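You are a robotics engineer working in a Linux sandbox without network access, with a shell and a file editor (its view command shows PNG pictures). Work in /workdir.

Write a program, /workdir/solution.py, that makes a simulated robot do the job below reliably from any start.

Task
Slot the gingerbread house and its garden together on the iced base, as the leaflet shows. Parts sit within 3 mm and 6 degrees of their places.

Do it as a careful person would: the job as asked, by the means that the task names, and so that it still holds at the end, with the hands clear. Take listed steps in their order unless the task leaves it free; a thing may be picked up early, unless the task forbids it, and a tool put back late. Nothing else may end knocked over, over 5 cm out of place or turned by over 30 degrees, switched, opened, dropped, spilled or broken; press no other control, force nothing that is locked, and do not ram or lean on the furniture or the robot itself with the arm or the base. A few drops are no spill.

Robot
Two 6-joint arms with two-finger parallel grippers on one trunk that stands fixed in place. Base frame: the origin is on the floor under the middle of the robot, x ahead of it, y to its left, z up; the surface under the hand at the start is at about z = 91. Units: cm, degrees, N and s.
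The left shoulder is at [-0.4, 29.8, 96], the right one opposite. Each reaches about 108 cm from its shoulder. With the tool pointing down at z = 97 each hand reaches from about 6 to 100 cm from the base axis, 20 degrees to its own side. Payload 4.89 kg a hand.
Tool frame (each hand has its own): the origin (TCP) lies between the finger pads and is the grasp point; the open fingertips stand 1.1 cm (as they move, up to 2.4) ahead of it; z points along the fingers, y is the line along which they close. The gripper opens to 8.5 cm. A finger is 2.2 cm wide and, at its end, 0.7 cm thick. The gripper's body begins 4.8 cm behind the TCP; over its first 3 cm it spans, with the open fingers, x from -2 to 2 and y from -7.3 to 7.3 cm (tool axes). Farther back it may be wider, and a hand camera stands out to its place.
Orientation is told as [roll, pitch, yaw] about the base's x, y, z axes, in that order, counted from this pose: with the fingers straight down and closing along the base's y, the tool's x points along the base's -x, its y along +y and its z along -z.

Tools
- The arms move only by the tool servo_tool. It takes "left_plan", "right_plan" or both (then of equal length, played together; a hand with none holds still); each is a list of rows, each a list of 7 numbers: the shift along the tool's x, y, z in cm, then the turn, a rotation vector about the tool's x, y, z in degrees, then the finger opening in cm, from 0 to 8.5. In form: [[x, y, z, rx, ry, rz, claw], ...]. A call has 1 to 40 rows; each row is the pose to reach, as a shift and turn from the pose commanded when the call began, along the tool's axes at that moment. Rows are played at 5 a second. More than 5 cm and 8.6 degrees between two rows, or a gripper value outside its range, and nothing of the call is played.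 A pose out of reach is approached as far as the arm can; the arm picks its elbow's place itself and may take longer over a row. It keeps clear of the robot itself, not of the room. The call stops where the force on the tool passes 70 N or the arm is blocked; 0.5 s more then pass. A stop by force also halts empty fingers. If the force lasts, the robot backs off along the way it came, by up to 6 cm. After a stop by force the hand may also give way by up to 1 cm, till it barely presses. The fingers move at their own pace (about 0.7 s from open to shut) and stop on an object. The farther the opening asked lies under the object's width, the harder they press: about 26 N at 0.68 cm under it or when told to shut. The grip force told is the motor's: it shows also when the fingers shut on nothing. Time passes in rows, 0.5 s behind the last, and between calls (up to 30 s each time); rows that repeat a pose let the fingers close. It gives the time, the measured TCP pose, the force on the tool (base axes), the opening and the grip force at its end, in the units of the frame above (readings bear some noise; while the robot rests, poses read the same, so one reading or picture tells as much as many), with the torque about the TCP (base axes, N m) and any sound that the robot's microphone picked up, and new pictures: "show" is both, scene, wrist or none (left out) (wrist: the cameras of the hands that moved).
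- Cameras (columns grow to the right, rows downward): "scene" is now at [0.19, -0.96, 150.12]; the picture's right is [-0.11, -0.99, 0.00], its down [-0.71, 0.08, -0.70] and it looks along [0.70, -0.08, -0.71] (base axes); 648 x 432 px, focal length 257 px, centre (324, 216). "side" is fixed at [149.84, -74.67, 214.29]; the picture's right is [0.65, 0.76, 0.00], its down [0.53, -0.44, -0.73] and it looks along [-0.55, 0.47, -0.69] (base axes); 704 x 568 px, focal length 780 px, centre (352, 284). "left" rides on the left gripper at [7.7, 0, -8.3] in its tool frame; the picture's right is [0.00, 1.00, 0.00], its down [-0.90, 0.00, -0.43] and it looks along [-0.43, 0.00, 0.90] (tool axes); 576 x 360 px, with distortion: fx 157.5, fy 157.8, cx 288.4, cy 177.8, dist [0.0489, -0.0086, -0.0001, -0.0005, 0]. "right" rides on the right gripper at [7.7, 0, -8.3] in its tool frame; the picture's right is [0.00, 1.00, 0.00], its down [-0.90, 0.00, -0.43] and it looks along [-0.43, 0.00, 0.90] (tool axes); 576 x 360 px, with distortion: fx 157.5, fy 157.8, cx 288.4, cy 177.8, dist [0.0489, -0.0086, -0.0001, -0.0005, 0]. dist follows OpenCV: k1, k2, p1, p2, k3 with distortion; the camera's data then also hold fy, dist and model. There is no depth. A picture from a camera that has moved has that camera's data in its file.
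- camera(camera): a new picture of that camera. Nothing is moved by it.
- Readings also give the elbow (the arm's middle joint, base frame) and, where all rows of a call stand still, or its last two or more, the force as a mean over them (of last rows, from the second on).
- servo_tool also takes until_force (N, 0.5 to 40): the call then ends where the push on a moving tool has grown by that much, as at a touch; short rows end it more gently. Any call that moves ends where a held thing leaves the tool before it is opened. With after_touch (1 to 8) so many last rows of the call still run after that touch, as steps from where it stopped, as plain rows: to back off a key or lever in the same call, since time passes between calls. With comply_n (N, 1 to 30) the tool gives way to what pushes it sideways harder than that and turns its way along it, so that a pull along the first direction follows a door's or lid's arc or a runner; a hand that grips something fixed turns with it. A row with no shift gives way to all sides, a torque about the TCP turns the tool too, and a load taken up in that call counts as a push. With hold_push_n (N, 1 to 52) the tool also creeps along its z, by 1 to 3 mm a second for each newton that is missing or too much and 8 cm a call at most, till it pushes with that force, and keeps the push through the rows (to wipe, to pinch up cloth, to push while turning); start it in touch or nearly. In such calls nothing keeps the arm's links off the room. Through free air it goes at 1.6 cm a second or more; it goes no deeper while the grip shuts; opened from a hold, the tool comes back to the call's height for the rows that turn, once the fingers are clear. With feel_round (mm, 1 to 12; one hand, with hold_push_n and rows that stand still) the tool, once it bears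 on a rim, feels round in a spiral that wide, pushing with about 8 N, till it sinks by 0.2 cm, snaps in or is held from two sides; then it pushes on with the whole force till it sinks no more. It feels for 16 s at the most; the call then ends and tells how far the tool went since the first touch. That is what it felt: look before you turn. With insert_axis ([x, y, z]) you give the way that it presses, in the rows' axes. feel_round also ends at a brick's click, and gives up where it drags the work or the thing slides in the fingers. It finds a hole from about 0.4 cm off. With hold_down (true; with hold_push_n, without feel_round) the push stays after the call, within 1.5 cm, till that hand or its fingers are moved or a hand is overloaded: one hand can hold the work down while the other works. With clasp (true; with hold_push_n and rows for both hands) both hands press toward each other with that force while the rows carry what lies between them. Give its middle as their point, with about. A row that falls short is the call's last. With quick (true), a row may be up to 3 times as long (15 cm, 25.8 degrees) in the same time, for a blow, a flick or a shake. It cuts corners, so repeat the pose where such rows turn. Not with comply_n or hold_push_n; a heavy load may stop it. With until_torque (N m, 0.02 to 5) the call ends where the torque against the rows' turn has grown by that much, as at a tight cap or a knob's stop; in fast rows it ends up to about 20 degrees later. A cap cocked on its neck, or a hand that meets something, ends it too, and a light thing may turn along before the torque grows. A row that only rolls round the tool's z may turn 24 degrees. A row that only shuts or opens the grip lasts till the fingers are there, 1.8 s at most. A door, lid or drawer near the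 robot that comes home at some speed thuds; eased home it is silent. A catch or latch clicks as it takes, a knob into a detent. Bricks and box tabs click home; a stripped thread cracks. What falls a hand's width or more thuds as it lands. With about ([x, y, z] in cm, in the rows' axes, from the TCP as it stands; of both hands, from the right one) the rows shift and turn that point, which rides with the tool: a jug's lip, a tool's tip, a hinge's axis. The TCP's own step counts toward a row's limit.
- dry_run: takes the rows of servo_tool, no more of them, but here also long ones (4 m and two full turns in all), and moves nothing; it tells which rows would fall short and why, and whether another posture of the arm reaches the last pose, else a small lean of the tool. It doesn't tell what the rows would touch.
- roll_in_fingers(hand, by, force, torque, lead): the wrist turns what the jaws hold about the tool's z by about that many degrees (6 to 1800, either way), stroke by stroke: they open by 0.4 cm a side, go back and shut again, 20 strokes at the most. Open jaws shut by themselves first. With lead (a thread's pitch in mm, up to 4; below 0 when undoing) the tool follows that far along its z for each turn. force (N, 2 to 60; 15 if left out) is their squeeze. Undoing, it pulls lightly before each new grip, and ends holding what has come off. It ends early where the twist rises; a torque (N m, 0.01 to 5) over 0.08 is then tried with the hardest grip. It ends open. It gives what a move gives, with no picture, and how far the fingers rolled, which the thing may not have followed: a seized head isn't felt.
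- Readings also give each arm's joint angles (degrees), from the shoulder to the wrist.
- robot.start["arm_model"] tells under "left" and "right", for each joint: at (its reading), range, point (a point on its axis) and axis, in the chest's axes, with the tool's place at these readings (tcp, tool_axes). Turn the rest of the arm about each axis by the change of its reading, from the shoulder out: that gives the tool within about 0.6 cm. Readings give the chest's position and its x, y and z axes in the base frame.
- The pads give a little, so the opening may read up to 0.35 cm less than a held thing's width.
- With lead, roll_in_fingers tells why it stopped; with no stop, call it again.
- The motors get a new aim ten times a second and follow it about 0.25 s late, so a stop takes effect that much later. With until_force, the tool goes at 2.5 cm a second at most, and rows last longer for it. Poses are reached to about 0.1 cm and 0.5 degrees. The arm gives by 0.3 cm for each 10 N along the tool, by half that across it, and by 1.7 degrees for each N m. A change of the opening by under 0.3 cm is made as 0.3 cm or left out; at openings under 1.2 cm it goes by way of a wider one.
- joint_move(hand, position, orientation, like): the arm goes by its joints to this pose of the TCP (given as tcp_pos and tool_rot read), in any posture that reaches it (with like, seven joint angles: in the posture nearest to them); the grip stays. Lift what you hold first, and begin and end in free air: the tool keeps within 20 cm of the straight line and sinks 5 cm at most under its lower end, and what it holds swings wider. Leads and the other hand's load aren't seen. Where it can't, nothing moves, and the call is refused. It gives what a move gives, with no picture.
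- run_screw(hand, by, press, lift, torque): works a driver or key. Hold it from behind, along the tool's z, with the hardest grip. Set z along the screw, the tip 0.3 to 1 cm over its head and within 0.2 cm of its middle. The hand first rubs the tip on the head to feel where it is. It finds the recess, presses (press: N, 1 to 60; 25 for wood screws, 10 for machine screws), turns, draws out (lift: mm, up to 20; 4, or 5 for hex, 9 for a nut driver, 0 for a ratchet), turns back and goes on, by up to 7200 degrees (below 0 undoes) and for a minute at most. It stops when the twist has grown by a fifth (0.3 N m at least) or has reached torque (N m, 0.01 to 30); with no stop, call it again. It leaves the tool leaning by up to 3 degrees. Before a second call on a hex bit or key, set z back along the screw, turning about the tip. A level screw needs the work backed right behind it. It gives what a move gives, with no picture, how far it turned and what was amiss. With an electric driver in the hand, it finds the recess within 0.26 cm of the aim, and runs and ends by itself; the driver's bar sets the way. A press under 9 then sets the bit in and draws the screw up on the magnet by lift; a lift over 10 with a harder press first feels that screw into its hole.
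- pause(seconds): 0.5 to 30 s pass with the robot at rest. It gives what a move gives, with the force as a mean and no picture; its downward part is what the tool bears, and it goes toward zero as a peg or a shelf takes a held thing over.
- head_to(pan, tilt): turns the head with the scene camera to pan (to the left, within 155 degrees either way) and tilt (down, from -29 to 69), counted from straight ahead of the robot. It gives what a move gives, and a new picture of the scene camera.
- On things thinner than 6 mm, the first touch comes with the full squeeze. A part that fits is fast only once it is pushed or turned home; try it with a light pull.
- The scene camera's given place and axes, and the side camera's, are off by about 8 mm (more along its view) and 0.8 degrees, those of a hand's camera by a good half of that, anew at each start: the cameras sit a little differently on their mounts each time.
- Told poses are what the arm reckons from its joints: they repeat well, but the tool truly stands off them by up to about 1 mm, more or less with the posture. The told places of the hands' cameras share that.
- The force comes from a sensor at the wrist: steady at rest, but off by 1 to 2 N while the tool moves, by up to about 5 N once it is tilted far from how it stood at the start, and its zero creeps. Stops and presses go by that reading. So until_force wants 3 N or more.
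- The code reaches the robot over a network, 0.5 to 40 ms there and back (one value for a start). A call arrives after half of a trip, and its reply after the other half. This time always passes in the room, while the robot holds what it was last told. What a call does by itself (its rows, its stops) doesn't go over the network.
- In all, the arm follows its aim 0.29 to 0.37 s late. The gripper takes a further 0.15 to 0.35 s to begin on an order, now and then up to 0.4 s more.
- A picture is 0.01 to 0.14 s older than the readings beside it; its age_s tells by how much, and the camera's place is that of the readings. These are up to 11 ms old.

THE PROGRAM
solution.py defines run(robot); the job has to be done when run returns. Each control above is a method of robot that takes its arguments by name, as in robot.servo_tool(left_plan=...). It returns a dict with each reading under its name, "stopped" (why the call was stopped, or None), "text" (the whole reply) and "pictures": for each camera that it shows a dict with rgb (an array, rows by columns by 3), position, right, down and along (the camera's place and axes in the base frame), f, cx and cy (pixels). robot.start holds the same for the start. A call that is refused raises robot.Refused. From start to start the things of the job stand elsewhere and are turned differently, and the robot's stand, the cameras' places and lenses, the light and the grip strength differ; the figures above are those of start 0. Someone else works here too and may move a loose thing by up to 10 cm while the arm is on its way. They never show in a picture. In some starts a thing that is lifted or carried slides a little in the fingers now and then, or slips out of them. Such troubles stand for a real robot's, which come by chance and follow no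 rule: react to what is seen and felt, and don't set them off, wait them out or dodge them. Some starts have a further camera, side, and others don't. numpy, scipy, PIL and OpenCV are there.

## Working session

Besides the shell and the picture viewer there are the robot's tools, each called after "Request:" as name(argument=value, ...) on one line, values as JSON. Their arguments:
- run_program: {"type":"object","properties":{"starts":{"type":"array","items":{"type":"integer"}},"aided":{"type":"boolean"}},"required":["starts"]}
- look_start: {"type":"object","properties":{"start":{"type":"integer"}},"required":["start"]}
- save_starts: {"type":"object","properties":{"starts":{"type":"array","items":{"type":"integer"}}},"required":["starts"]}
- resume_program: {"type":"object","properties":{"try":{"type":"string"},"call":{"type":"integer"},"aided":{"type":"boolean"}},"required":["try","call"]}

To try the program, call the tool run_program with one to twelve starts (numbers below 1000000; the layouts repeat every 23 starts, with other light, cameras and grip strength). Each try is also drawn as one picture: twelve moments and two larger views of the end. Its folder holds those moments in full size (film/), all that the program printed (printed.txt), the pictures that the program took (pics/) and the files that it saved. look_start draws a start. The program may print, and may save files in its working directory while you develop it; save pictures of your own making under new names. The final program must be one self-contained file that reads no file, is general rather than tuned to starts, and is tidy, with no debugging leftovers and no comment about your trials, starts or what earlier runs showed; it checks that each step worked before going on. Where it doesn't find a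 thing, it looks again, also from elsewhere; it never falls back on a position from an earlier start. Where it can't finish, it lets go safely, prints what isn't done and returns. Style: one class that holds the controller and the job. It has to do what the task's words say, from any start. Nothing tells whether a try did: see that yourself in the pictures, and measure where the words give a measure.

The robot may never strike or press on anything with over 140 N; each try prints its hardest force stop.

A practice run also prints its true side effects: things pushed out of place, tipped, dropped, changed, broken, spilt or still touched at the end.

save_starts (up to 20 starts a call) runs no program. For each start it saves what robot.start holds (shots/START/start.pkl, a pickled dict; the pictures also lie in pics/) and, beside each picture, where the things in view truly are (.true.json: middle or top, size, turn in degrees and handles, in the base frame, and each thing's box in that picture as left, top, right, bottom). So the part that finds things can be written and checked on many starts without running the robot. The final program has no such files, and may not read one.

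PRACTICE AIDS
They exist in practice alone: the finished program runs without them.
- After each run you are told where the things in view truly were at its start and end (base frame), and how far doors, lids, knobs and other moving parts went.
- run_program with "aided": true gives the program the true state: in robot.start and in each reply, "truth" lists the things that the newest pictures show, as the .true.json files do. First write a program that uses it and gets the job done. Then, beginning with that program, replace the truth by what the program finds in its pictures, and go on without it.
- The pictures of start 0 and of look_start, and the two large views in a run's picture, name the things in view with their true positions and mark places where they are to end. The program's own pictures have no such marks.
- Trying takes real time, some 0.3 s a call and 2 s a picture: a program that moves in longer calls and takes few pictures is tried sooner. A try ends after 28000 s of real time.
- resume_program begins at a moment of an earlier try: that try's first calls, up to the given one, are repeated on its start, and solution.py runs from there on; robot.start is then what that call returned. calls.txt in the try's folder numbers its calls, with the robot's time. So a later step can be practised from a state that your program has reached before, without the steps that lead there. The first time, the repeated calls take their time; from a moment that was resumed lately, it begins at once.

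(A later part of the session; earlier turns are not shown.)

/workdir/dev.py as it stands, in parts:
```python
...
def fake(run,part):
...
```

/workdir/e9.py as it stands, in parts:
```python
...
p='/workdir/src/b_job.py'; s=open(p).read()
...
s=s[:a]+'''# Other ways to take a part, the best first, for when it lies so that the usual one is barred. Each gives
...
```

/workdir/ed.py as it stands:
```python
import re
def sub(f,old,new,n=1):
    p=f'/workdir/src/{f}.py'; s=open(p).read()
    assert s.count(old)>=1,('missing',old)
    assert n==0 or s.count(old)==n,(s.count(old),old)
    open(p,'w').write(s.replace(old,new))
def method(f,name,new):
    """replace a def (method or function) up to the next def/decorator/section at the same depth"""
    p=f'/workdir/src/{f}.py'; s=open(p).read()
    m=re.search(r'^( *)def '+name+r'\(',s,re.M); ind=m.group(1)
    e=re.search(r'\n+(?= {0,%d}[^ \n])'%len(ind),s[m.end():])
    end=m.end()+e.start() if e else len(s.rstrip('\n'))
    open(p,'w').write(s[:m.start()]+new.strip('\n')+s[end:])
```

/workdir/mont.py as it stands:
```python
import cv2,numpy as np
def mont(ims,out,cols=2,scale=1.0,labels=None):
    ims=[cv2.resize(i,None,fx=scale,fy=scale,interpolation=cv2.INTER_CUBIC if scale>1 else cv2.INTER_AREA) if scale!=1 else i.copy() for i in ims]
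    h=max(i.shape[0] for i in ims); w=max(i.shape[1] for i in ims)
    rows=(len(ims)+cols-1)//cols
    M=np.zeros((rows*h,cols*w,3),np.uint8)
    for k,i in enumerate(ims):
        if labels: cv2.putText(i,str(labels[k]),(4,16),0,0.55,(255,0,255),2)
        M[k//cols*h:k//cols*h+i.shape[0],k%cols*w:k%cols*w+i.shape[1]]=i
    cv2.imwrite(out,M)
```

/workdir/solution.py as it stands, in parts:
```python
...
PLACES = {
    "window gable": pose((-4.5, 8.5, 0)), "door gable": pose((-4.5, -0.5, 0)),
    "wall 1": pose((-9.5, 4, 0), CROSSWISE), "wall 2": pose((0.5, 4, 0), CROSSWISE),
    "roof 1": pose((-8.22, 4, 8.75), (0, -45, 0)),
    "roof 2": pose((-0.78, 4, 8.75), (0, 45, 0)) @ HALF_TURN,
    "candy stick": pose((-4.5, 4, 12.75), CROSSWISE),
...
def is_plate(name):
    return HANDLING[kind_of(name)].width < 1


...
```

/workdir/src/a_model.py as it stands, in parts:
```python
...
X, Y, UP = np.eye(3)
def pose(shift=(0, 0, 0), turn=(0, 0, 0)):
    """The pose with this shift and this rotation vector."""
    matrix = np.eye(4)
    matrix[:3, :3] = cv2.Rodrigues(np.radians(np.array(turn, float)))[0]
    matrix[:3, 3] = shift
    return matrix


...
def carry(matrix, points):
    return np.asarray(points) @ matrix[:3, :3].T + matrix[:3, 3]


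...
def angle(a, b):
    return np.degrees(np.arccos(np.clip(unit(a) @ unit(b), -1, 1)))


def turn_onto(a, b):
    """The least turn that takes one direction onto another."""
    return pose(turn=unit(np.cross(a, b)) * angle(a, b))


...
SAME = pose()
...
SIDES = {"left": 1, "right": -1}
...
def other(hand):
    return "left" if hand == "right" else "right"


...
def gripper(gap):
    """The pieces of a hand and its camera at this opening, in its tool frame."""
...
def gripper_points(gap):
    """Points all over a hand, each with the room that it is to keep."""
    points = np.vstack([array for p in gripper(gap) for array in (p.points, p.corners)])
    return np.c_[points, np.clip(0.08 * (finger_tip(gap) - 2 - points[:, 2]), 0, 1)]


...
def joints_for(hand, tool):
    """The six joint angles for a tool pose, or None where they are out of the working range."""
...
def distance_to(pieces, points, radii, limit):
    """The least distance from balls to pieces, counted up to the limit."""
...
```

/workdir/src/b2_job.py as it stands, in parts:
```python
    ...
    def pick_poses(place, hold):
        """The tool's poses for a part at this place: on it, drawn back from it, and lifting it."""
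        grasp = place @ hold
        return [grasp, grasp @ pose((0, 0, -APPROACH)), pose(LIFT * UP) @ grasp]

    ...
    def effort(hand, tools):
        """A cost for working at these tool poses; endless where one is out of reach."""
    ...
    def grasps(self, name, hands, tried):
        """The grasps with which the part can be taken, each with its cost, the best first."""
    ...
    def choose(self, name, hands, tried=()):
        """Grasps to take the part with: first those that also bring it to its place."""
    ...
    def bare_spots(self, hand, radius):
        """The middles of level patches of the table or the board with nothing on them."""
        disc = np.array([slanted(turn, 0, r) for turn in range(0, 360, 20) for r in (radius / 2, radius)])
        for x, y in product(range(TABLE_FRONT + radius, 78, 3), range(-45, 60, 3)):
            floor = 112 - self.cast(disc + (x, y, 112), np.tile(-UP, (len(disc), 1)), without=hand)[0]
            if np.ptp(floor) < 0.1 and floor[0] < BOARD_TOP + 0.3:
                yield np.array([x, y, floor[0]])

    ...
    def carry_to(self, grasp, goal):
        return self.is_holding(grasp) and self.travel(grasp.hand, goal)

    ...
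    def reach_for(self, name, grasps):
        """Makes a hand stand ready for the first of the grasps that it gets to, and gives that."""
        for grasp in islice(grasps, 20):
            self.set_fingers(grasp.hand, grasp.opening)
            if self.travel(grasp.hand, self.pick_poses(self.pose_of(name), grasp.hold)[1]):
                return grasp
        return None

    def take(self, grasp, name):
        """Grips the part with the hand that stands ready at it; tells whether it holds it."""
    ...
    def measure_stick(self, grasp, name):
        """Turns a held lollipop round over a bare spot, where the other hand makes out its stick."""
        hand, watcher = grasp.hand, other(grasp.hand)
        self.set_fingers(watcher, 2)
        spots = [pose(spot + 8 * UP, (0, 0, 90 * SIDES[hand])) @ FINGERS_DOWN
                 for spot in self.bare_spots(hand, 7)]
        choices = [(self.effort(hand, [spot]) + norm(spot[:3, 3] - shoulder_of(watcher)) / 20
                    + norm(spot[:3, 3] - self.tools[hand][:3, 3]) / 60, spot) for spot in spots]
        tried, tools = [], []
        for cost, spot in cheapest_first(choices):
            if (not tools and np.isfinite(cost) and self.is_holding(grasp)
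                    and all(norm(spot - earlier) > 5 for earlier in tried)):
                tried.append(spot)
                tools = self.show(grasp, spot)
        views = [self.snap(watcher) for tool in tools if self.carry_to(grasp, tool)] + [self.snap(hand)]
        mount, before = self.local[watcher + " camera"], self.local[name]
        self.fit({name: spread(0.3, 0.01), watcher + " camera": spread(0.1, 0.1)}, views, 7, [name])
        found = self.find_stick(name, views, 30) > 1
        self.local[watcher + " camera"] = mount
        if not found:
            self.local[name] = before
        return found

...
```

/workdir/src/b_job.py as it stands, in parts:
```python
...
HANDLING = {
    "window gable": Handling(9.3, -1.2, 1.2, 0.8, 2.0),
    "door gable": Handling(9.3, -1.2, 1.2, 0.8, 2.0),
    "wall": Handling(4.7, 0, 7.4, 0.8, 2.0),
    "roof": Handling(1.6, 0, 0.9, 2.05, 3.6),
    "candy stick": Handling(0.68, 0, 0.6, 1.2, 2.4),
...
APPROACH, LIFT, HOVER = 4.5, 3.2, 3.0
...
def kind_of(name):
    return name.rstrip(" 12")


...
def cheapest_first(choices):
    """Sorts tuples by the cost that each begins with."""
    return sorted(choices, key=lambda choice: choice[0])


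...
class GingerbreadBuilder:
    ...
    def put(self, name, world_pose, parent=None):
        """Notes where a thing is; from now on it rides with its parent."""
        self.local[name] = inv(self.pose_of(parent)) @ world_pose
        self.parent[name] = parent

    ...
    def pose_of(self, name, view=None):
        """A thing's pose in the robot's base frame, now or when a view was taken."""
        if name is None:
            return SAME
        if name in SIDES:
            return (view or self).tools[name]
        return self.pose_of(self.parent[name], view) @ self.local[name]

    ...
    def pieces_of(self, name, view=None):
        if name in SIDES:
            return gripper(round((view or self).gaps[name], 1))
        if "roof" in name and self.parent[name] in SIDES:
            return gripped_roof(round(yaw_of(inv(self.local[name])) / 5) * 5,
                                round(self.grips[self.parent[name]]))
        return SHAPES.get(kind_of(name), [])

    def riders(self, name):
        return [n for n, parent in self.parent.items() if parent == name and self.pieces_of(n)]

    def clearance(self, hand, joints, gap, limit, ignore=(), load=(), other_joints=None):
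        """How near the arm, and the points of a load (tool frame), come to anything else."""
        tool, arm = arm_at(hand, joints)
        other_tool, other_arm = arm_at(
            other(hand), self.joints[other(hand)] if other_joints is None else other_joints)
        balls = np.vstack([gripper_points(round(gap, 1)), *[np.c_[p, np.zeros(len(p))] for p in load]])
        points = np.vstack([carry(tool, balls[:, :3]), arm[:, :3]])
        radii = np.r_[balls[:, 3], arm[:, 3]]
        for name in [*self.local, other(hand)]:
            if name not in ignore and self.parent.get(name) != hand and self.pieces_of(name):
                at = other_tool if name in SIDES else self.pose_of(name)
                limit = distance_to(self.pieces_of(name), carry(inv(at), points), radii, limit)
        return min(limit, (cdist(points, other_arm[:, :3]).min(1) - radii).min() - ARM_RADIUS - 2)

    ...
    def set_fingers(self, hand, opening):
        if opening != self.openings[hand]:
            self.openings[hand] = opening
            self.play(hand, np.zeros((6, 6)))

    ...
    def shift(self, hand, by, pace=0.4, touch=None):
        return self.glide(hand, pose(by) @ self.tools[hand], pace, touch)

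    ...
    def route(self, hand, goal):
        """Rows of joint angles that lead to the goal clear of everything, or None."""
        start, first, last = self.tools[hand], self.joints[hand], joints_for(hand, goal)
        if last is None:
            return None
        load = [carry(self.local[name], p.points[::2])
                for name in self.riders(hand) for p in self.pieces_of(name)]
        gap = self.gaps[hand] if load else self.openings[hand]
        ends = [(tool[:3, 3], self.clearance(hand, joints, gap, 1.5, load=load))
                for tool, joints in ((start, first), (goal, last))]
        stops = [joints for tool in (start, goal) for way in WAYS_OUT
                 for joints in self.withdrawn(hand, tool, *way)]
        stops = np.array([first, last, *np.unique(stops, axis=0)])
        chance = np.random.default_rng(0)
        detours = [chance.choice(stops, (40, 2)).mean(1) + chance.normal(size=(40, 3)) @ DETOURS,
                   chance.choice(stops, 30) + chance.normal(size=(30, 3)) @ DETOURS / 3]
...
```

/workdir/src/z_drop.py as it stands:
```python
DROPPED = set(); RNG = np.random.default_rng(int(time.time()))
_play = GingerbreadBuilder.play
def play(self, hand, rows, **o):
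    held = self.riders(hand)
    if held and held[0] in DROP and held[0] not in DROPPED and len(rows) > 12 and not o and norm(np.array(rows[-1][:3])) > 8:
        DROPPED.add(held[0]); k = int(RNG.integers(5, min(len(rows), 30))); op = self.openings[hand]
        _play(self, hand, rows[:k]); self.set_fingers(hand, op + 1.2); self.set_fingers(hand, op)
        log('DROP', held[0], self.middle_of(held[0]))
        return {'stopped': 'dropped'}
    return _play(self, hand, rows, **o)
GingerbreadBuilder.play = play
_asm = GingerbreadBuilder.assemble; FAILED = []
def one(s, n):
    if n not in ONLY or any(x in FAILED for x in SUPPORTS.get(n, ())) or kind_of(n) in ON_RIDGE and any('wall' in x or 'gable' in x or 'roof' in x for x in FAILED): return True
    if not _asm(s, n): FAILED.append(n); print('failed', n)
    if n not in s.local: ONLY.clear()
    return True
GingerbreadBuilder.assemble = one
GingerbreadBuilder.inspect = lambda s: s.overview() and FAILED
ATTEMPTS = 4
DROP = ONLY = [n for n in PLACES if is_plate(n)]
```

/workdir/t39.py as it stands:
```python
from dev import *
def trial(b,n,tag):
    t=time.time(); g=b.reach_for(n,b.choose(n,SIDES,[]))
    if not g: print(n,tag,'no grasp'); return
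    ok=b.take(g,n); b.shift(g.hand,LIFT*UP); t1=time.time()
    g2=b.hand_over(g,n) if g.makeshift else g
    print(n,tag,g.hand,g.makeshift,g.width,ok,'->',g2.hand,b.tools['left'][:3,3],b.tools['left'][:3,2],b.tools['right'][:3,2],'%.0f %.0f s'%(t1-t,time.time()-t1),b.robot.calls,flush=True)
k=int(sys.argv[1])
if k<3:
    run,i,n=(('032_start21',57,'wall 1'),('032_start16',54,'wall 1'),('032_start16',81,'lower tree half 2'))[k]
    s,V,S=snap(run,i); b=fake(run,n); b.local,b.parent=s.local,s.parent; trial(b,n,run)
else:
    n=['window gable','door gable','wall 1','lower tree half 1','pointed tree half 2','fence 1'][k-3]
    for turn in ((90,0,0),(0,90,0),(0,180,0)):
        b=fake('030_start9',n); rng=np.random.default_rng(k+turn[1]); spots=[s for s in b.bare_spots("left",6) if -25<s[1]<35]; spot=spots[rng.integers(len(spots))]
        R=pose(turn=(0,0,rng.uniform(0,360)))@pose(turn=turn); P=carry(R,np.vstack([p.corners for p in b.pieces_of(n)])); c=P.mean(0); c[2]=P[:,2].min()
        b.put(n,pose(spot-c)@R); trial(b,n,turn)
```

```bash
cd /workdir && cat > e11.py <<'E'
from ed import *
method('b2_job','hold_out','''
    def hold_out(self, grasp, name):
        """Holds a part where the other hand can take it in the usual way; tells whether it does."""
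        giver, taker = grasp.hand, other(grasp.hand)
        fingers = gripper_points(HANDLING[kind_of(name)].opening)
        holds = [(cost + abs(angle((self.local[name] @ hold)[:3, 2], UP) - 100) / 10, self.local[name] @ hold)
                 for cost, hold in self.holds(name)]
        holds = [hold for _, hold in cheapest_first(holds) if
                 distance_to(gripper(grasp.opening), carry(hold, fingers[:, :3]), fingers[:, 3], 1) > 0.4]
        choices = []
        for spot, yaw, share, hold in product(list(self.bare_spots(giver, 7))[::5], range(0, 360, 30),
                                              (0.35, 0.5, 0.65), holds[:4]):
            giving = (pose(spot + 17 * UP, (0, 0, yaw))
                      @ turn_onto(UP * (1 - share) + hold[:3, 2] * share + 0.01 * X, -UP))
            cost = sum(self.effort(hand, [tool, tool @ pose((0, 0, -APPROACH))])
                       for hand, tool in ((giver, giving), (taker, giving @ hold)))
            if np.isfinite(cost):
                choices.append((cost, giving, joints_for(taker, giving @ hold)))
        return any(self.clearance(giver, joints_for(giver, giving), grasp.opening, 1, other_joints=joints) > 0.3
                   and self.clearance(taker, joints, 2, 1, other_joints=joints_for(giver, giving)) > 0.3
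                   and self.carry_to(grasp, giving) for _, giving, joints in cheapest_first(choices)[:600])
''')
E
python3 e11.py; (for k in 0 3 4 7 ; do OMP_NUM_THREADS=1 python3 t39.py $k > /tmp/o$k 2>&1; done) & (for k in 2 5 6 8; do OMP_NUM_THREADS=1 python3 t39.py $k > /tmp/o$k 2>&1; done); wait; cat /tmp/o[0-8]
```

```text
wall 1 032_start21 left True 0.8 True -> right [ 64.89  18.65 110.76] [ 0.47 -0.81 -0.35] [-0.47  0.82 -0.33] 1 9 s 12
wall 1 032_start16 no grasp
lower tree half 2 032_start16 right True 0.8 True -> left [ 33.7  -24.29 108.07] [ 0.39 -0.67 -0.63] [-0.24  0.42 -0.87] 1 3 s 12
window gable (90, 0, 0) right True 2.55 True -> right [ 56.28  32.85 118.22] [-0.4   0.5  -0.77] [ 0.77  0.44 -0.47] 0 4 s 14
window gable (0, 90, 0) right False 0.8 True -> right [ 52.3   47.1  132.69] [ 0. -0. -1.] [ 0.83  0.23 -0.5 ] 1 0 s 3
window gable (0, 180, 0) left True 0.8 True -> right [ 67.    -7.76 110.65] [-0.   -0.94 -0.33] [ 0.    0.94 -0.35] 0 3 s 11
door gable (90, 0, 0) right True 6.5 True -> right [ 66.11  40.39 120.  ] [-0.16  0.33 -0.93] [ 0.77  0.44 -0.47] 0 4 s 14
door gable (0, 90, 0) left False 0.8 True -> left [ 55.84   4.58 104.2 ] [-0.18  0.74 -0.64] [ 0.  0. -1.] 1 0 s 3
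door gable (0, 180, 0) right True 0.8 True -> left [ 64.67  12.23 102.77] [ 0.47 -0.82 -0.33] [-0.47  0.81 -0.35] 0 4 s 11
wall 1 (90, 0, 0) left True 6 True -> right [ 65.46  -9.21 112.33] [ 0.34 -0.62 -0.71] [-0.32  0.63 -0.71] 2 3 s 12
wall 1 (0, 90, 0) right True 0.8 True -> left [ 73.18   8.51 105.36] [-0.35 -0.61 -0.71] [ 0.36  0.62 -0.7 ] 1 3 s 11
wall 1 (0, 180, 0) right True 0.8 True -> left [ 66.96   8.27 104.81] [ 0.47 -0.82 -0.33] [-0.47  0.81 -0.35] 1 5 s 12
lower tree half 1 (90, 0, 0) left True 5.2 True -> left [ 37. -30. 108.] [ 0.62 -0.36 -0.7 ] [-0.16  0.33 -0.93] 1 4 s 14
lower tree half 1 (0, 90, 0) right True 0.8 True -> left [ 31.29 -26.7  107.91] [ 0.69 -0.4  -0.61] [-0.4   0.23 -0.89] 1 4 s 11
lower tree half 1 (0, 180, 0) right True 0.8 True -> left [ 66.15  -5.33 107.76] [ 0.44 -0.76 -0.47] [-0.4   0.69 -0.6 ] 1 3 s 12
pointed tree half 2 (90, 0, 0) right True 5.2 True -> left [ 31.49 -26.64 109.3 ] [ 0.67 -0.59 -0.46] [-0.4   0.23 -0.89] 1 4 s 14
pointed tree half 2 (0, 90, 0) left True 0.8 True -> right [ 71.57   5.73 112.37] [-0.35 -0.61 -0.71] [ 0.36  0.62 -0.7 ] 1 3 s 13
pointed tree half 2 (0, 180, 0) left True 0.8 True -> right [ 38.19  26.06 111.82] [-0.26 -0.46 -0.85] [ 0.48  0.83 -0.29] 1 3 s 12
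fence 1 (90, 0, 0) right True 6 True -> left [ 35.32 -27.65 108.24] [ 0.62 -0.36 -0.7 ] [-0.61  0.35 -0.71] 1 3 s 14
fence 1 (0, 90, 0) left False 0.8 True -> left [55.4 10.1 99.8] [-0.46  0.62 -0.64] [ 0.  0. -1.] 1 0 s 4
fence 1 (0, 180, 0) left True 0.8 True -> left [ 37.  24. 108.] [-0.81 -0.47 -0.35] [-0.54  0.45 -0.71] 1 7 s 14
```

```bash
cd /workdir && cat > t40.py <<'E'
from dev import *
k=int(sys.argv[1]); turn=eval(sys.argv[2])
n=['window gable','door gable','wall 1','lower tree half 1','pointed tree half 2','fence 1'][k-3]
b=fake('030_start9',n); rng=np.random.default_rng(k+turn[1]); spots=[s for s in b.bare_spots("left",6) if -25<s[1]<35]; spot=spots[rng.integers(len(spots))]
R=pose(turn=(0,0,rng.uniform(0,360)))@pose(turn=turn); P=carry(R,np.vstack([p.corners for p in b.pieces_of(n)])); c=P.mean(0); c[2]=P[:,2].min()
b.put(n,pose(spot-c)@R)
g=b.reach_for(n,b.choose(n,SIDES,[])); b.take(g,n); b.shift(g.hand,LIFT*UP)
tk=other(g.hand); b.set_fingers(tk,2); print(b.hold_out(g,n), b.joints, b.tools[g.hand][:3,3])
G=b.grasps(n,[tk],[]); print(len(G)); C=list(b.choose(n,[tk])); print(len(C))
for c in C[:20]:
    T=b.pick_poses(b.pose_of(n),c.hold)[1]; j=joints_for(tk,T)
    print(T[:3,3],j,round(b.clearance(tk,j,2,3),2),b.route(tk,T) is not None)
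E
python3 t40.py 3 "(90,0,0)" | head -12;python3 t40.py 6 "(90,0,0)" | head -12; python3 t40.py 8 "(0,180,0)" | head -12
```

```text
True {'left': array([-23.,   0.,  62.,  62.,  90.,   0.]), 'right': array([ 61.7 ,  64.92,  29.71, 152.69, 117.66,  16.14])} [ 52.  48. 108.]
8
0
True {'left': array([ 63.97,  28.22,  84.21, 152.66, 113.52,  25.25]), 'right': array([-23.,   0.,  62.,  62.,  90.,   0.])} [ 37. -30. 108.]
8
0
True {'left': array([-7.71, 11.09, 96.63, 39.81, 69.2 ,  8.2 ]), 'right': array([-23.,   0.,  62.,  62.,  90.,   0.])} [ 37.  24. 108.]
32
0
```

```bash
cd /workdir && cat > e12.py <<'E'
from ed import *
method('b2_job','hold_out','''
    def hold_out(self, grasp, name):
        """Holds a part where the other hand can take it in the usual way; tells whether it does."""
        giver, taker = grasp.hand, other(grasp.hand)
        fingers = gripper_points(self.openings[taker])
        holds = [(cost + abs(angle((self.local[name] @ hold)[:3, 2], UP) - 100) / 10, self.local[name] @ hold)
                 for cost, hold in self.holds(name)]
        holds = [hold for _, hold in cheapest_first(holds) if
                 distance_to(gripper(grasp.opening), carry(hold, fingers[:, :3]), fingers[:, 3], 1) > 0.4]
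        choices = []
        for spot, yaw, share, hold in product(list(self.bare_spots(giver, 7))[::5], range(0, 360, 30),
                                              (0.35, 0.5, 0.65), holds[:4]):
            giving = (pose(spot + 17 * UP, (0, 0, yaw))
                      @ turn_onto(UP * (1 - share) + hold[:3, 2] * share + 0.01 * X, -UP))
            taking = self.pick_poses(giving, hold)[:2]
            cost = self.effort(giver, self.pick_poses(giving, SAME)[:2]) + self.effort(taker, taking)
            if np.isfinite(cost):
                choices.append((cost, giving, taking))
        for _, giving, taking in cheapest_first(choices)[:600]:
            posture = joints_for(giver, giving)
            if (all(self.clearance(taker, joints_for(taker, tool), self.openings[taker], 1, [name],
                                   other_joints=posture) > 0.3 for tool in taking)
                    and self.clearance(giver, posture, grasp.opening, 2) > 1 and self.carry_to(grasp, giving)):
                return True
        return False
''')
E
python3 e12.py; python3 t40.py 3 "(90,0,0)" | head -5;python3 t40.py 6 "(90,0,0)" | head -5; python3 t40.py 8 "(0,180,0)" | head -5
```

```text
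False {'left': array([-23.,   0.,  62.,  62.,  90.,   0.]), 'right': array([18.14, 40.83, 57.97, 98.79, 90.  , 22.89])} [74.55 -5.44 97.96]
0
0
True {'left': array([  -8.82,  -18.13,  113.88,   76.61,   67.82, -132.6 ]), 'right': array([-23.,   0.,  62.,  62.,  90.,   0.])} [ 37.  24. 108.]
28
56
[ 32.82  16.75 110.53] [ 50.2    8.07 120.68 189.41  81.44  85.22] 2.56 True
[ 32.82  16.75 110.53] [ 50.2    8.07 120.68 189.41  81.44 -94.78] 2.56 True
True {'left': array([-20.64,  -1.58, 110.91,  45.24,  53.58,  16.09]), 'right': array([-23.,   0.,  62.,  62.,  90.,   0.])} [ 37.  24. 108.]
13
15
[ 31.83  15.04 108.39] [ 48.96  19.91 128.73 229.06  79.11  -1.83] 1.88 True
[ 31.76  14.92 108.33] [ 48.91  19.86 128.97 229.24  79.07  -1.83] 2.02 True
```

```bash
cd /workdir && python3 - <<'E'
from ed import *
sub('b2_job',"in cheapest_first(choices)[:600]:\n            posture","in cheapest_first(choices):\n            posture")
E
(for k in 0 3 4 7 ; do OMP_NUM_THREADS=1 python3 t39.py $k > /tmp/o$k 2>&1; done) & (for k in 2 5 6 8; do OMP_NUM_THREADS=1 python3 t39.py $k > /tmp/o$k 2>&1; done); wait; cat /tmp/o[0-8]
```

```text
wall 1 032_start21 left True 0.8 True -> right [ 64.89  18.65 110.76] [ 0.47 -0.81 -0.35] [-0.47  0.82 -0.33] 1 8 s 12
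wall 1 032_start16 no grasp
lower tree half 2 032_start16 right True 0.8 True -> left [ 33.7  -24.29 108.07] [ 0.39 -0.67 -0.63] [-0.24  0.42 -0.87] 1 2 s 12
window gable (90, 0, 0) right True 2.55 True -> right [ 52.3   47.1  132.69] [ 0. -0. -1.] [ 0.  0. -1.] 0 2 s 4
window gable (0, 90, 0) right False 0.8 True -> right [ 52.3   47.1  132.69] [ 0. -0. -1.] [ 0.83  0.23 -0.5 ] 1 0 s 3
window gable (0, 180, 0) left True 0.8 True -> right [ 67.    -7.76 110.65] [-0.   -0.94 -0.33] [ 0.    0.94 -0.35] 0 3 s 11
door gable (90, 0, 0) right True 6.5 True -> right [ 52.3   47.1  132.69] [ 0. -0. -1.] [ 0.  0. -1.] 0 2 s 4
door gable (0, 90, 0) left False 0.8 True -> left [ 55.84   4.58 104.2 ] [-0.18  0.74 -0.64] [ 0.  0. -1.] 1 0 s 3
door gable (0, 180, 0) right True 0.8 True -> left [ 64.67  12.23 102.77] [ 0.47 -0.82 -0.33] [-0.47  0.81 -0.35] 0 3 s 11
wall 1 (90, 0, 0) left True 6 True -> right [ 65.46  -9.21 112.33] [ 0.34 -0.62 -0.71] [-0.32  0.63 -0.71] 1 2 s 12
wall 1 (0, 90, 0) right True 0.8 True -> left [ 73.18   8.51 105.36] [-0.35 -0.61 -0.71] [ 0.36  0.62 -0.7 ] 0 3 s 11
wall 1 (0, 180, 0) right True 0.8 True -> left [ 66.96   8.27 104.81] [ 0.47 -0.82 -0.33] [-0.47  0.81 -0.35] 1 5 s 12
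lower tree half 1 (90, 0, 0) left True 5.2 True -> right [ 38.09  25.89 111.94] [-0.24 -0.42 -0.87] [ 0.44  0.76 -0.48] 1 3 s 13
lower tree half 1 (0, 90, 0) right True 0.8 True -> left [ 33.7  -24.29 107.91] [ 0.4  -0.69 -0.61] [-0.23  0.4  -0.89] 1 3 s 12
lower tree half 1 (0, 180, 0) right True 0.8 True -> left [ 66.15  -5.33 107.76] [ 0.44 -0.76 -0.47] [-0.4   0.69 -0.6 ] 1 3 s 12
pointed tree half 2 (90, 0, 0) right True 5.2 True -> left [ 33.8  -24.45 109.28] [ 0.44 -0.77 -0.46] [-0.23  0.4  -0.89] 1 3 s 13
pointed tree half 2 (0, 90, 0) left True 0.8 True -> right [ 71.57   5.73 112.37] [-0.35 -0.61 -0.71] [ 0.36  0.62 -0.7 ] 1 3 s 13
pointed tree half 2 (0, 180, 0) left True 0.8 True -> right [ 38.19  26.06 111.82] [-0.26 -0.46 -0.85] [ 0.48  0.83 -0.29] 1 3 s 12
fence 1 (90, 0, 0) right True 6 True -> left [ 35.36 -27.67 107.47] [ 0.77 -0.44 -0.46] [-0.4   0.23 -0.89] 1 5 s 14
fence 1 (0, 90, 0) left False 0.8 True -> left [55.4 10.1 99.8] [-0.46  0.62 -0.64] [ 0.  0. -1.] 1 0 s 4
fence 1 (0, 180, 0) left True 0.8 True -> right [ 39.11  27.65 109.58] [-0.47 -0.81 -0.35] [ 0.49  0.85 -0.16] 1 3 s 12
```

```bash
cd /workdir && cat > t41.py <<'E'
from dev import *
k=3; turn=(90,0,0); n='window gable'
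b=fake('030_start9',n); rng=np.random.default_rng(k+turn[1]); spots=[s for s in b.bare_spots("left",6) if -25<s[1]<35]; spot=spots[rng.integers(len(spots))]
R=pose(turn=(0,0,rng.uniform(0,360)))@pose(turn=turn); P=carry(R,np.vstack([p.corners for p in b.pieces_of(n)])); c=P.mean(0); c[2]=P[:,2].min()
b.put(n,pose(spot-c)@R)
g=b.reach_for(n,b.choose(n,SIDES,[])); b.take(g,n); b.shift(g.hand,LIFT*UP)
tk=other(g.hand); b.set_fingers(tk,2)
print([(list(b.bare_spots(g.hand,r))) for r in (7,)])
cl=b.clearance; L=[]
def c2(h,j,*a,**k):
    r=cl(h,j,*a,**k); L.append((h,round(r,2))); return r
b.clearance=c2
print(b.hold_out(g,n)); print(len(L),L[:40])
E
python3 t41.py
```

```text
[[array([ 37., -45.,  91.]), array([37., 39., 91.]), array([37., 42., 91.]), array([37., 45., 91.]), array([37., 48., 91.]), array([37., 51., 91.]), array([37., 54., 91.]), array([37., 57., 91.]), array([40., 42., 91.]), array([40., 45., 91.]), array([40., 48., 91.]), array([40., 51., 91.]), array([40., 54., 91.]), array([40., 57., 91.]), array([43., 45., 91.]), array([43., 48., 91.]), array([43., 51., 91.]), array([43., 54., 91.]), array([43., 57., 91.]), array([46., 45., 91.]), array([46., 48., 91.]), array([46., 51., 91.]), array([46., 54., 91.]), array([46., 57., 91.]), array([49., 45., 91.]), array([49., 48., 91.]), array([49., 51., 91.]), array([49., 54., 91.]), array([49., 57., 91.]), array([52., 45., 91.]), array([52., 48., 91.]), array([52., 51., 91.]), array([52., 54., 91.]), array([52., 57., 91.]), array([55., 45., 91.]), array([55., 48., 91.]), array([55., 51., 91.]), array([55., 54., 91.]), array([55., 57., 91.]), array([58., 45., 91.]), array([58., 48., 91.]), array([58., 51., 91.]), array([58., 54., 91.]), array([58., 57., 91.]), array([61., 45., 91.]), array([61., 48., 91.]), array([61.,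 51., 91.]), array([61., 54., 91.]), array([61., 57., 91.]), array([64., 45., 91.]), array([64., 48., 91.]), array([64., 51., 91.]), array([64., 54., 91.]), array([64., 57., 91.]), array([67., 45., 91.]), array([67., 48., 91.]), array([67., 51., 91.]), array([67., 54., 91.]), array([67., 57., 91.]), array([70.  ,  3.  , 92.15])]]
False
52 [('left', np.float64(-0.84)), ('left', np.float64(-0.88)), ('left', np.float64(-2.66)), ('left', np.float64(-2.69)), ('left', np.float64(-4.5)), ('left', np.float64(-4.53)), ('left', np.float64(-0.84)), ('left', np.float64(-2.66)), ('left', np.float64(-0.88)), ('left', np.float64(-2.69)), ('left', np.float64(-4.5)), ('left', np.float64(-4.53)), ('left', np.float64(-6.33)), ('left', np.float64(-6.36)), ('left', np.float64(-7.64)), ('left', np.float64(-7.7)), ('left', np.float64(-6.33)), ('left', np.float64(-7.64)), ('left', np.float64(-6.36)), ('left', np.float64(-7.7)), ('left', np.float64(-12.07)), ('left', np.float64(-12.19)), ('left', np.float64(0.5)), ('left', np.float64(-1.42)), ('left', np.float64(0.45)), ('left', np.float64(-1.5)), ('left', np.float64(0.5)), ('left', np.float64(-1.42)), ('left', np.float64(0.45)), ('left', np.float64(-1.5)), ('left', np.float64(-6.68)), ('left', np.float64(-6.74)), ('left', np.float64(-6.68)), ('left', np.float64(-6.74)), ('left', np.float64(-12.59)), ('left', np.float64(-12.48)), ('left', 1), ('left', np.float64(-1.5)), ('left', 1), ('left', np.float64(-1.61))]
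```

```bash
cd /workdir && cat > e13.py <<'E'
from ed import *
sub('b2_job','''        for spot, yaw, share, hold in product(list(self.bare_spots(giver, 7))[::5], range(0, 360, 30),
                                              (0.35, 0.5, 0.65), holds[:4]):
            giving = (pose(spot + 17 * UP, (0, 0, yaw))
                      @ turn_onto(UP * (1 - share) + hold[:3, 2] * share + 0.01 * X, -UP))
''','''        for spot, yaw, share, hold in product(MEETING_POINTS, range(0, 360, 30), (0.35, 0.5, 0.65), holds[:4]):
            giving = pose(spot, (0, 0, yaw)) @ turn_onto(UP * (1 - share) + hold[:3, 2] * share + 0.01 * X, -UP)
''')
sub('b2_job','''                choices.append((cost, giving, taking))''','''                choices.append((cost + spot[2] / 4, giving, taking))''')
sub('b2_job','''                    and self.clearance(giver, posture, grasp.opening, 2) > 1 and self.carry_to(grasp, giving)):''',
'''                    and self.clearance(giver, posture, grasp.opening, 4, load=self.load_of(giver)) > 3
                    and self.carry_to(grasp, giving)):''')
sub('b_job','''        load = [carry(self.local[name], p.points[::2])
                for name in self.riders(hand) for p in self.pieces_of(name)]
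''','''        load = self.load_of(hand)
''')
sub('b_job','''    def clearance(self''','''    def load_of(self, hand):
        """Points all over what a hand holds, in its tool frame."""
        return [carry(self.local[name], p.points[::2])
                for name in self.riders(hand) for p in self.pieces_of(name)]

    def clearance(self''')
sub('b_job','''SKY = ''','''MEETING_POINTS = list(product((45, 57, 69), (-24, -12, 0, 12, 24), (108, 116)))
SKY = ''')
E
python3 e13.py
(for k in 0 3 4 7 ; do OMP_NUM_THREADS=1 python3 t39.py $k > /tmp/o$k 2>&1; done) & (for k in 2 5 6 8; do OMP_NUM_THREADS=1 python3 t39.py $k > /tmp/o$k 2>&1; done); wait; cat /tmp/o[0-8]
```

```text
wall 1 032_start21 left True 0.8 True -> right [ 41.33  -9.88 109.5 ] [ 0.82 -0.47 -0.33] [-0.81  0.47 -0.35] 1 5 s 11
wall 1 032_start16 no grasp
lower tree half 2 032_start16 right True 0.8 True -> left [ 50.52   3.19 109.8 ] [-0.61 -0.35 -0.71] [ 0.62  0.36 -0.7 ] 1 2 s 11
window gable (90, 0, 0) right True 2.55 True -> left [ 53.68   9.22 111.09] [-0.61 -0.35 -0.71] [ 0.62  0.36 -0.7 ] 0 3 s 12
window gable (0, 90, 0) right False 0.8 True -> right [ 52.3   47.1  132.69] [ 0. -0. -1.] [ 0.83  0.23 -0.5 ] 1 0 s 3
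window gable (0, 180, 0) left True 0.8 True -> right [ 41.33   2.12 109.5 ] [ 0.82 -0.47 -0.33] [-0.81  0.47 -0.35] 0 3 s 11
door gable (90, 0, 0) right True 6.5 True -> left [ 53.27  23.29 112.73] [-0.61 -0.35 -0.71] [ 0.62  0.36 -0.7 ] 0 3 s 12
door gable (0, 90, 0) left False 0.8 True -> left [ 55.84   4.58 104.2 ] [-0.18  0.74 -0.64] [ 0.  0. -1.] 1 0 s 3
door gable (0, 180, 0) right True 0.8 True -> left [ 33.93  -5.61 107.49] [ 0.81 -0.47 -0.35] [-0.82  0.47 -0.33] 0 5 s 12
wall 1 (90, 0, 0) left True 6 True -> right [ 47.79  25.54 111.18] [-0.62 -0.34 -0.71] [ 0.63  0.32 -0.71] 1 3 s 12
wall 1 (0, 90, 0) right True 0.8 True -> left [ 39.49 -20.82 104.21] [ 0.61 -0.35 -0.71] [-0.62  0.36 -0.7 ] 0 4 s 12
wall 1 (0, 180, 0) right True 0.8 True -> left [ 38.1   -8.01 108.88] [ 0.81 -0.47 -0.35] [-0.82  0.47 -0.33] 1 4 s 12
lower tree half 1 (90, 0, 0) left True 5.2 True -> right [ 43.11 -22.91 111.94] [ 0.42 -0.24 -0.87] [-0.76  0.44 -0.48] 1 3 s 12
lower tree half 1 (0, 90, 0) right True 0.8 True -> left [ 39.45  -8.79 109.67] [ 0.62 -0.36 -0.7 ] [-0.61  0.35 -0.71] 0 2 s 11
lower tree half 1 (0, 180, 0) right True 0.8 True -> left [ 51.66  -8.15 106.43] [-0.82 -0.48 -0.31] [ 0.69  0.4  -0.6 ] 1 3 s 11
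pointed tree half 2 (90, 0, 0) right True 5.2 True -> left [ 40.01 -21.12 111.07] [ 0.62 -0.36 -0.7 ] [-0.61  0.35 -0.71] 1 2 s 13
pointed tree half 2 (0, 90, 0) left True 0.8 True -> right [ 47.73  25.57 111.21] [-0.61 -0.35 -0.71] [ 0.62  0.36 -0.7 ] 1 2 s 12
pointed tree half 2 (0, 180, 0) left True 0.8 True -> right [ 42.94 -22.81 111.82] [ 0.46 -0.26 -0.85] [-0.77  0.45 -0.45] 1 3 s 12
fence 1 (90, 0, 0) right True 6 True -> left [ 43.32 -21.65 108.24] [ 0.62 -0.36 -0.7 ] [-0.61  0.35 -0.71] 1 3 s 14
fence 1 (0, 90, 0) left False 0.8 True -> left [55.4 10.1 99.8] [-0.46  0.62 -0.64] [ 0.  0. -1.] 1 0 s 4
fence 1 (0, 180, 0) left True 0.8 True -> right [ 48.65  14.11 117.58] [-0.81 -0.47 -0.35] [0.87 0.5  0.01] 1 3 s 12
```

```bash
cd /workdir && ./mkr 030_start5 "red lollipop"; ls runs | tail -8
```

```text
call 510
030_start11
030_start4
030_start5
030_start9
031_start12
031_start16
032_start16
032_start21
```

Request:
resume_program(try="030_start5", call=510)

```text
start 5: the program ran to its end; ended at 2619 s after 236 calls; force stops 0; side effects: none; picture: runs/033_start5/film.png
truly, at the start (base frame, cm): iced base middle [52.1, 9.6, 93.4], turned -82.0 degrees; window gable middle [67.1, 37.3, 99.1], turned -79.0 degrees; door gable middle [62.7, 36.5, 99.1], turned -79.0 degrees; gingerbread wall middle [58.2, 35.6, 95.5], turned -79.0 degrees; gingerbread roof middle [40.0, 33.8, 93.5], turned 64.0 degrees; gingerbread wall middle [53.8, 34.8, 95.5], turned -79.0 degrees; gingerbread roof middle [45.6, -18.9, 93.4], turned -25.0 degrees; candy stick middle [60.8, -19.9, 93.6], turned 11.0 degrees; lower tree half middle [73.0, -12.5, 96.9], turned -79.0 degrees; lower tree half middle [74.8, -22.3, 96.9], turned -79.0 degrees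; pointed tree half middle [77.1, -11.7, 97.4], turned -79.0 degrees; pointed tree half middle [79.0, -21.5, 97.4], turned -79.0 degrees; gingerbread fence middle [68.9, -13.3, 94.8], turned -79.0 degrees; gingerbread fence middle [70.7, -23.1, 94.8], turned -79.0 degrees; red lollipop middle [59.6, -11.2, 93.0], turned 51.0 degrees; yellow lollipop middle [54.0, -33.6, 92.6], turned -25.0 degrees
truly, at the end (base frame, cm): iced base middle [52.1, 9.6, 93.4], turned -82.0 degrees; window gable middle [59.9, 15.2, 100.0], turned -82.0 degrees; door gable middle [51.0, 14.0, 100.0], turned -82.0 degrees; gingerbread wall middle [56.1, 9.6, 97.6], turned 8.0 degrees; gingerbread roof middle [54.8, 19.0, 104.0], turned -82.0 degrees; gingerbread wall middle [54.8, 19.5, 97.6], turned 8.0 degrees; gingerbread roof middle [56.0, 10.2, 104.0], turned -82.0 degrees; candy stick middle [55.6, 14.6, 107.3], turned 98.0 degrees; lower tree half middle [58.9, 0.9, 97.8], turned -82.0 degrees; lower tree half middle [48.9, -0.4, 97.8], turned -82.0 degrees; pointed tree half middle [58.8, 0.9, 99.5], turned 8.0 degrees; pointed tree half middle [48.9, -0.4, 99.5], turned 8.0 degrees; gingerbread fence middle [41.6, 18.3, 95.7], turned -82.0 degrees; gingerbread fence middle [43.2, 7.2, 95.7], turned -82.0 degrees; red lollipop middle [45.5, 17.2, 96.6], turned 98.0 degrees; yellow lollipop middle [46.5, 9.0, 96.6], turned 113.0 degrees
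The house and its garden are complete.
cpu 119
```

```bash
cd /workdir && ./lg 033_start5 | head -48
```

```text
517 find_stick#1 red lollipop 2.20 [0.7 0.67 0.82] mid [59.6 -11.18 93.15] yaw 42.5 tilt 82.8 
517 recognise#2 red lollipop True mid [59.6 -11.18 93.15] yaw 42.5 tilt 82.8 [0.83, 0.5, 0.83] 
523 set_fingers right ask 0.45 gap 0.56 grip 3.8 
523 take red lollipop right MAKESHIFT True gap 0.56 grip 3.8 lean 11 joints [18. 16. 105. 131. 91. 56.] F [-0.07 -0.02 -0.85] 
528 lower red lollipop height 0.14 F [-0.4 0.8 0.2] grip 3.8 
530 let_go red lollipop mid [38.03 -15.97 91.99] yaw -16.5 tilt 80.0 
530 set_down red lollipop mid [38.03 -15.97 91.99] yaw -16.5 tilt 80.0 
536 find_stick#4 red lollipop 1.83 [0.63 0.53 0.68] mid [38.02 -16.03 91.98] yaw -2.3 tilt 84.6 
536 recognise#5 red lollipop True mid [38.02 -16.03 91.98] yaw -2.3 tilt 84.6 [1.0, 0.93, 0.77] 
542 set_fingers left ask 1.95 gap 2.24 grip 7.8 
542 take red lollipop left True gap 2.24 grip 7.8 lean 30 joints [56. 47. 52. 72. 104. -25.] F [-0.48 0.37 0.36] 
559 find_stick#6 red lollipop 3.23 [0.85 0.68 0.2 0. 0. 0.7 0.8 ] [0.23 0.03 -0.01 1.41 -4.63 -0.8 ] 
559 measure_stick red lollipop True at [36.95 -18. 99.03] way [0.76 0.12 0.64] (6s)
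562 measure_held#8 red lollipop True slip [0.23 0.03 -0.01 1.41 -4.63 -0.8 ] [0.77] 
564 measure_held#10 red lollipop True slip [0.23 0.03 -0.01 1.41 -4.63 -0.8 ] [0.64] 
570 align left red lollipop foot [-0. -0.04 -0.05] turn [-0.58 0.18 -0.08] F [-2.08 1.68 -0.69] 
571 lower red lollipop height -0.01 F [-2.11 2.29 0.81] grip 7.7 
574 let_go red lollipop base off place [0.01 -0.09 -0.02 0.58 -0.24 -0.16] 
574 place red lollipop True lean 51 joints [31. -12. 146. 181. 114. 30.] (7s)
581 recognise#12 red lollipop True off place [-0.01 -0. -0.01 0. -0.11 0. ] [1.0, 0.94, 1.0] 
581 assemble red lollipop ==== True (18s)
589 find_stick#14 yellow lollipop 2.48 [0.91 0.89 0.68] mid [54.01 -33.67 92.67] yaw -19.9 tilt 104.6 
589 recognise#15 yellow lollipop True mid [54.01 -33.67 92.67] yaw -19.9 tilt 104.6 [1.0, 0.89, 0.47] 
595 set_fingers right ask 1.95 gap 2.21 grip 5.5 
595 take yellow lollipop right True gap 2.21 grip 5.5 lean 0 joints [-8. 4. 118. 122. 90. 76.] F [-0.22 -0.14 0.34] 
596 place yellow lollipop False lean 0 joints [-8. 1. 116. 117. 90. 76.] 
599 lower yellow lollipop height -0.02 F [-0.3 1.2 -1.8] grip 4.9 
601 let_go yellow lollipop mid [38.8 -13.79 91.95] yaw -15.8 tilt 77.7 
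601 set_down yellow lollipop mid [38.8 -13.79 91.95] yaw -15.8 tilt 77.7 
607 find_stick#17 yellow lollipop 1.86 [0.65 0.69 0.52] mid [39.05 -13.7 91.96] yaw -16.9 tilt 84.1 
607 recognise#18 yellow lollipop True mid [39.05 -13.7 91.96] yaw -16.9 tilt 84.1 [1.0, 0.91, 0.66] 
613 set_fingers left ask 1.95 gap 2.21 grip 6.6 
613 take yellow lollipop left True gap 2.21 grip 6.6 lean 15 joints [53. 33. 75. 98. 100. -42.] F [-0.84 0.9 0.36] 
617 FORCE right [-1.3, -5.4, 5.8]
618 FORCE right [-1.2, -5.4, 5.9]
619 FORCE right [-0.9, -5.4, 5.8]
620 FORCE right [-1.1, -5.4, 5.8]
621 FORCE right [-1.2, -5.2, 6.1]
622 FORCE right [-1.4, -5.4, 5.9]
623 FORCE right [-1.1, -5.3, 6.0]
624 FORCE right [-1.1, -5.5, 6.1]
625 FORCE right [-1.0, -5.3, 6.1]
626 FORCE right [-1.2, -5.4, 5.9]
627 FORCE right [-1.3, -5.2, 5.7]
628 FORCE right [-1.0, -5.2, 6.0]
629 FORCE right [-1.2, -5.5, 5.9]
630 FORCE right [-1.2, -5.3, 5.8]
631 FORCE right [-1.0, -5.5, 5.8]
```

```bash
cd /workdir && ./mk && cat src/z_drop.py >> solution.py && cat >> solution.py <<'E'
DROP = [n for n in PLACES if not is_plate(n)]; ONLY = [n for n in PLACES if 'tree' not in n and 'fence' not in n]
E
python3 -c "import solution"
```

```text
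(no output)
```

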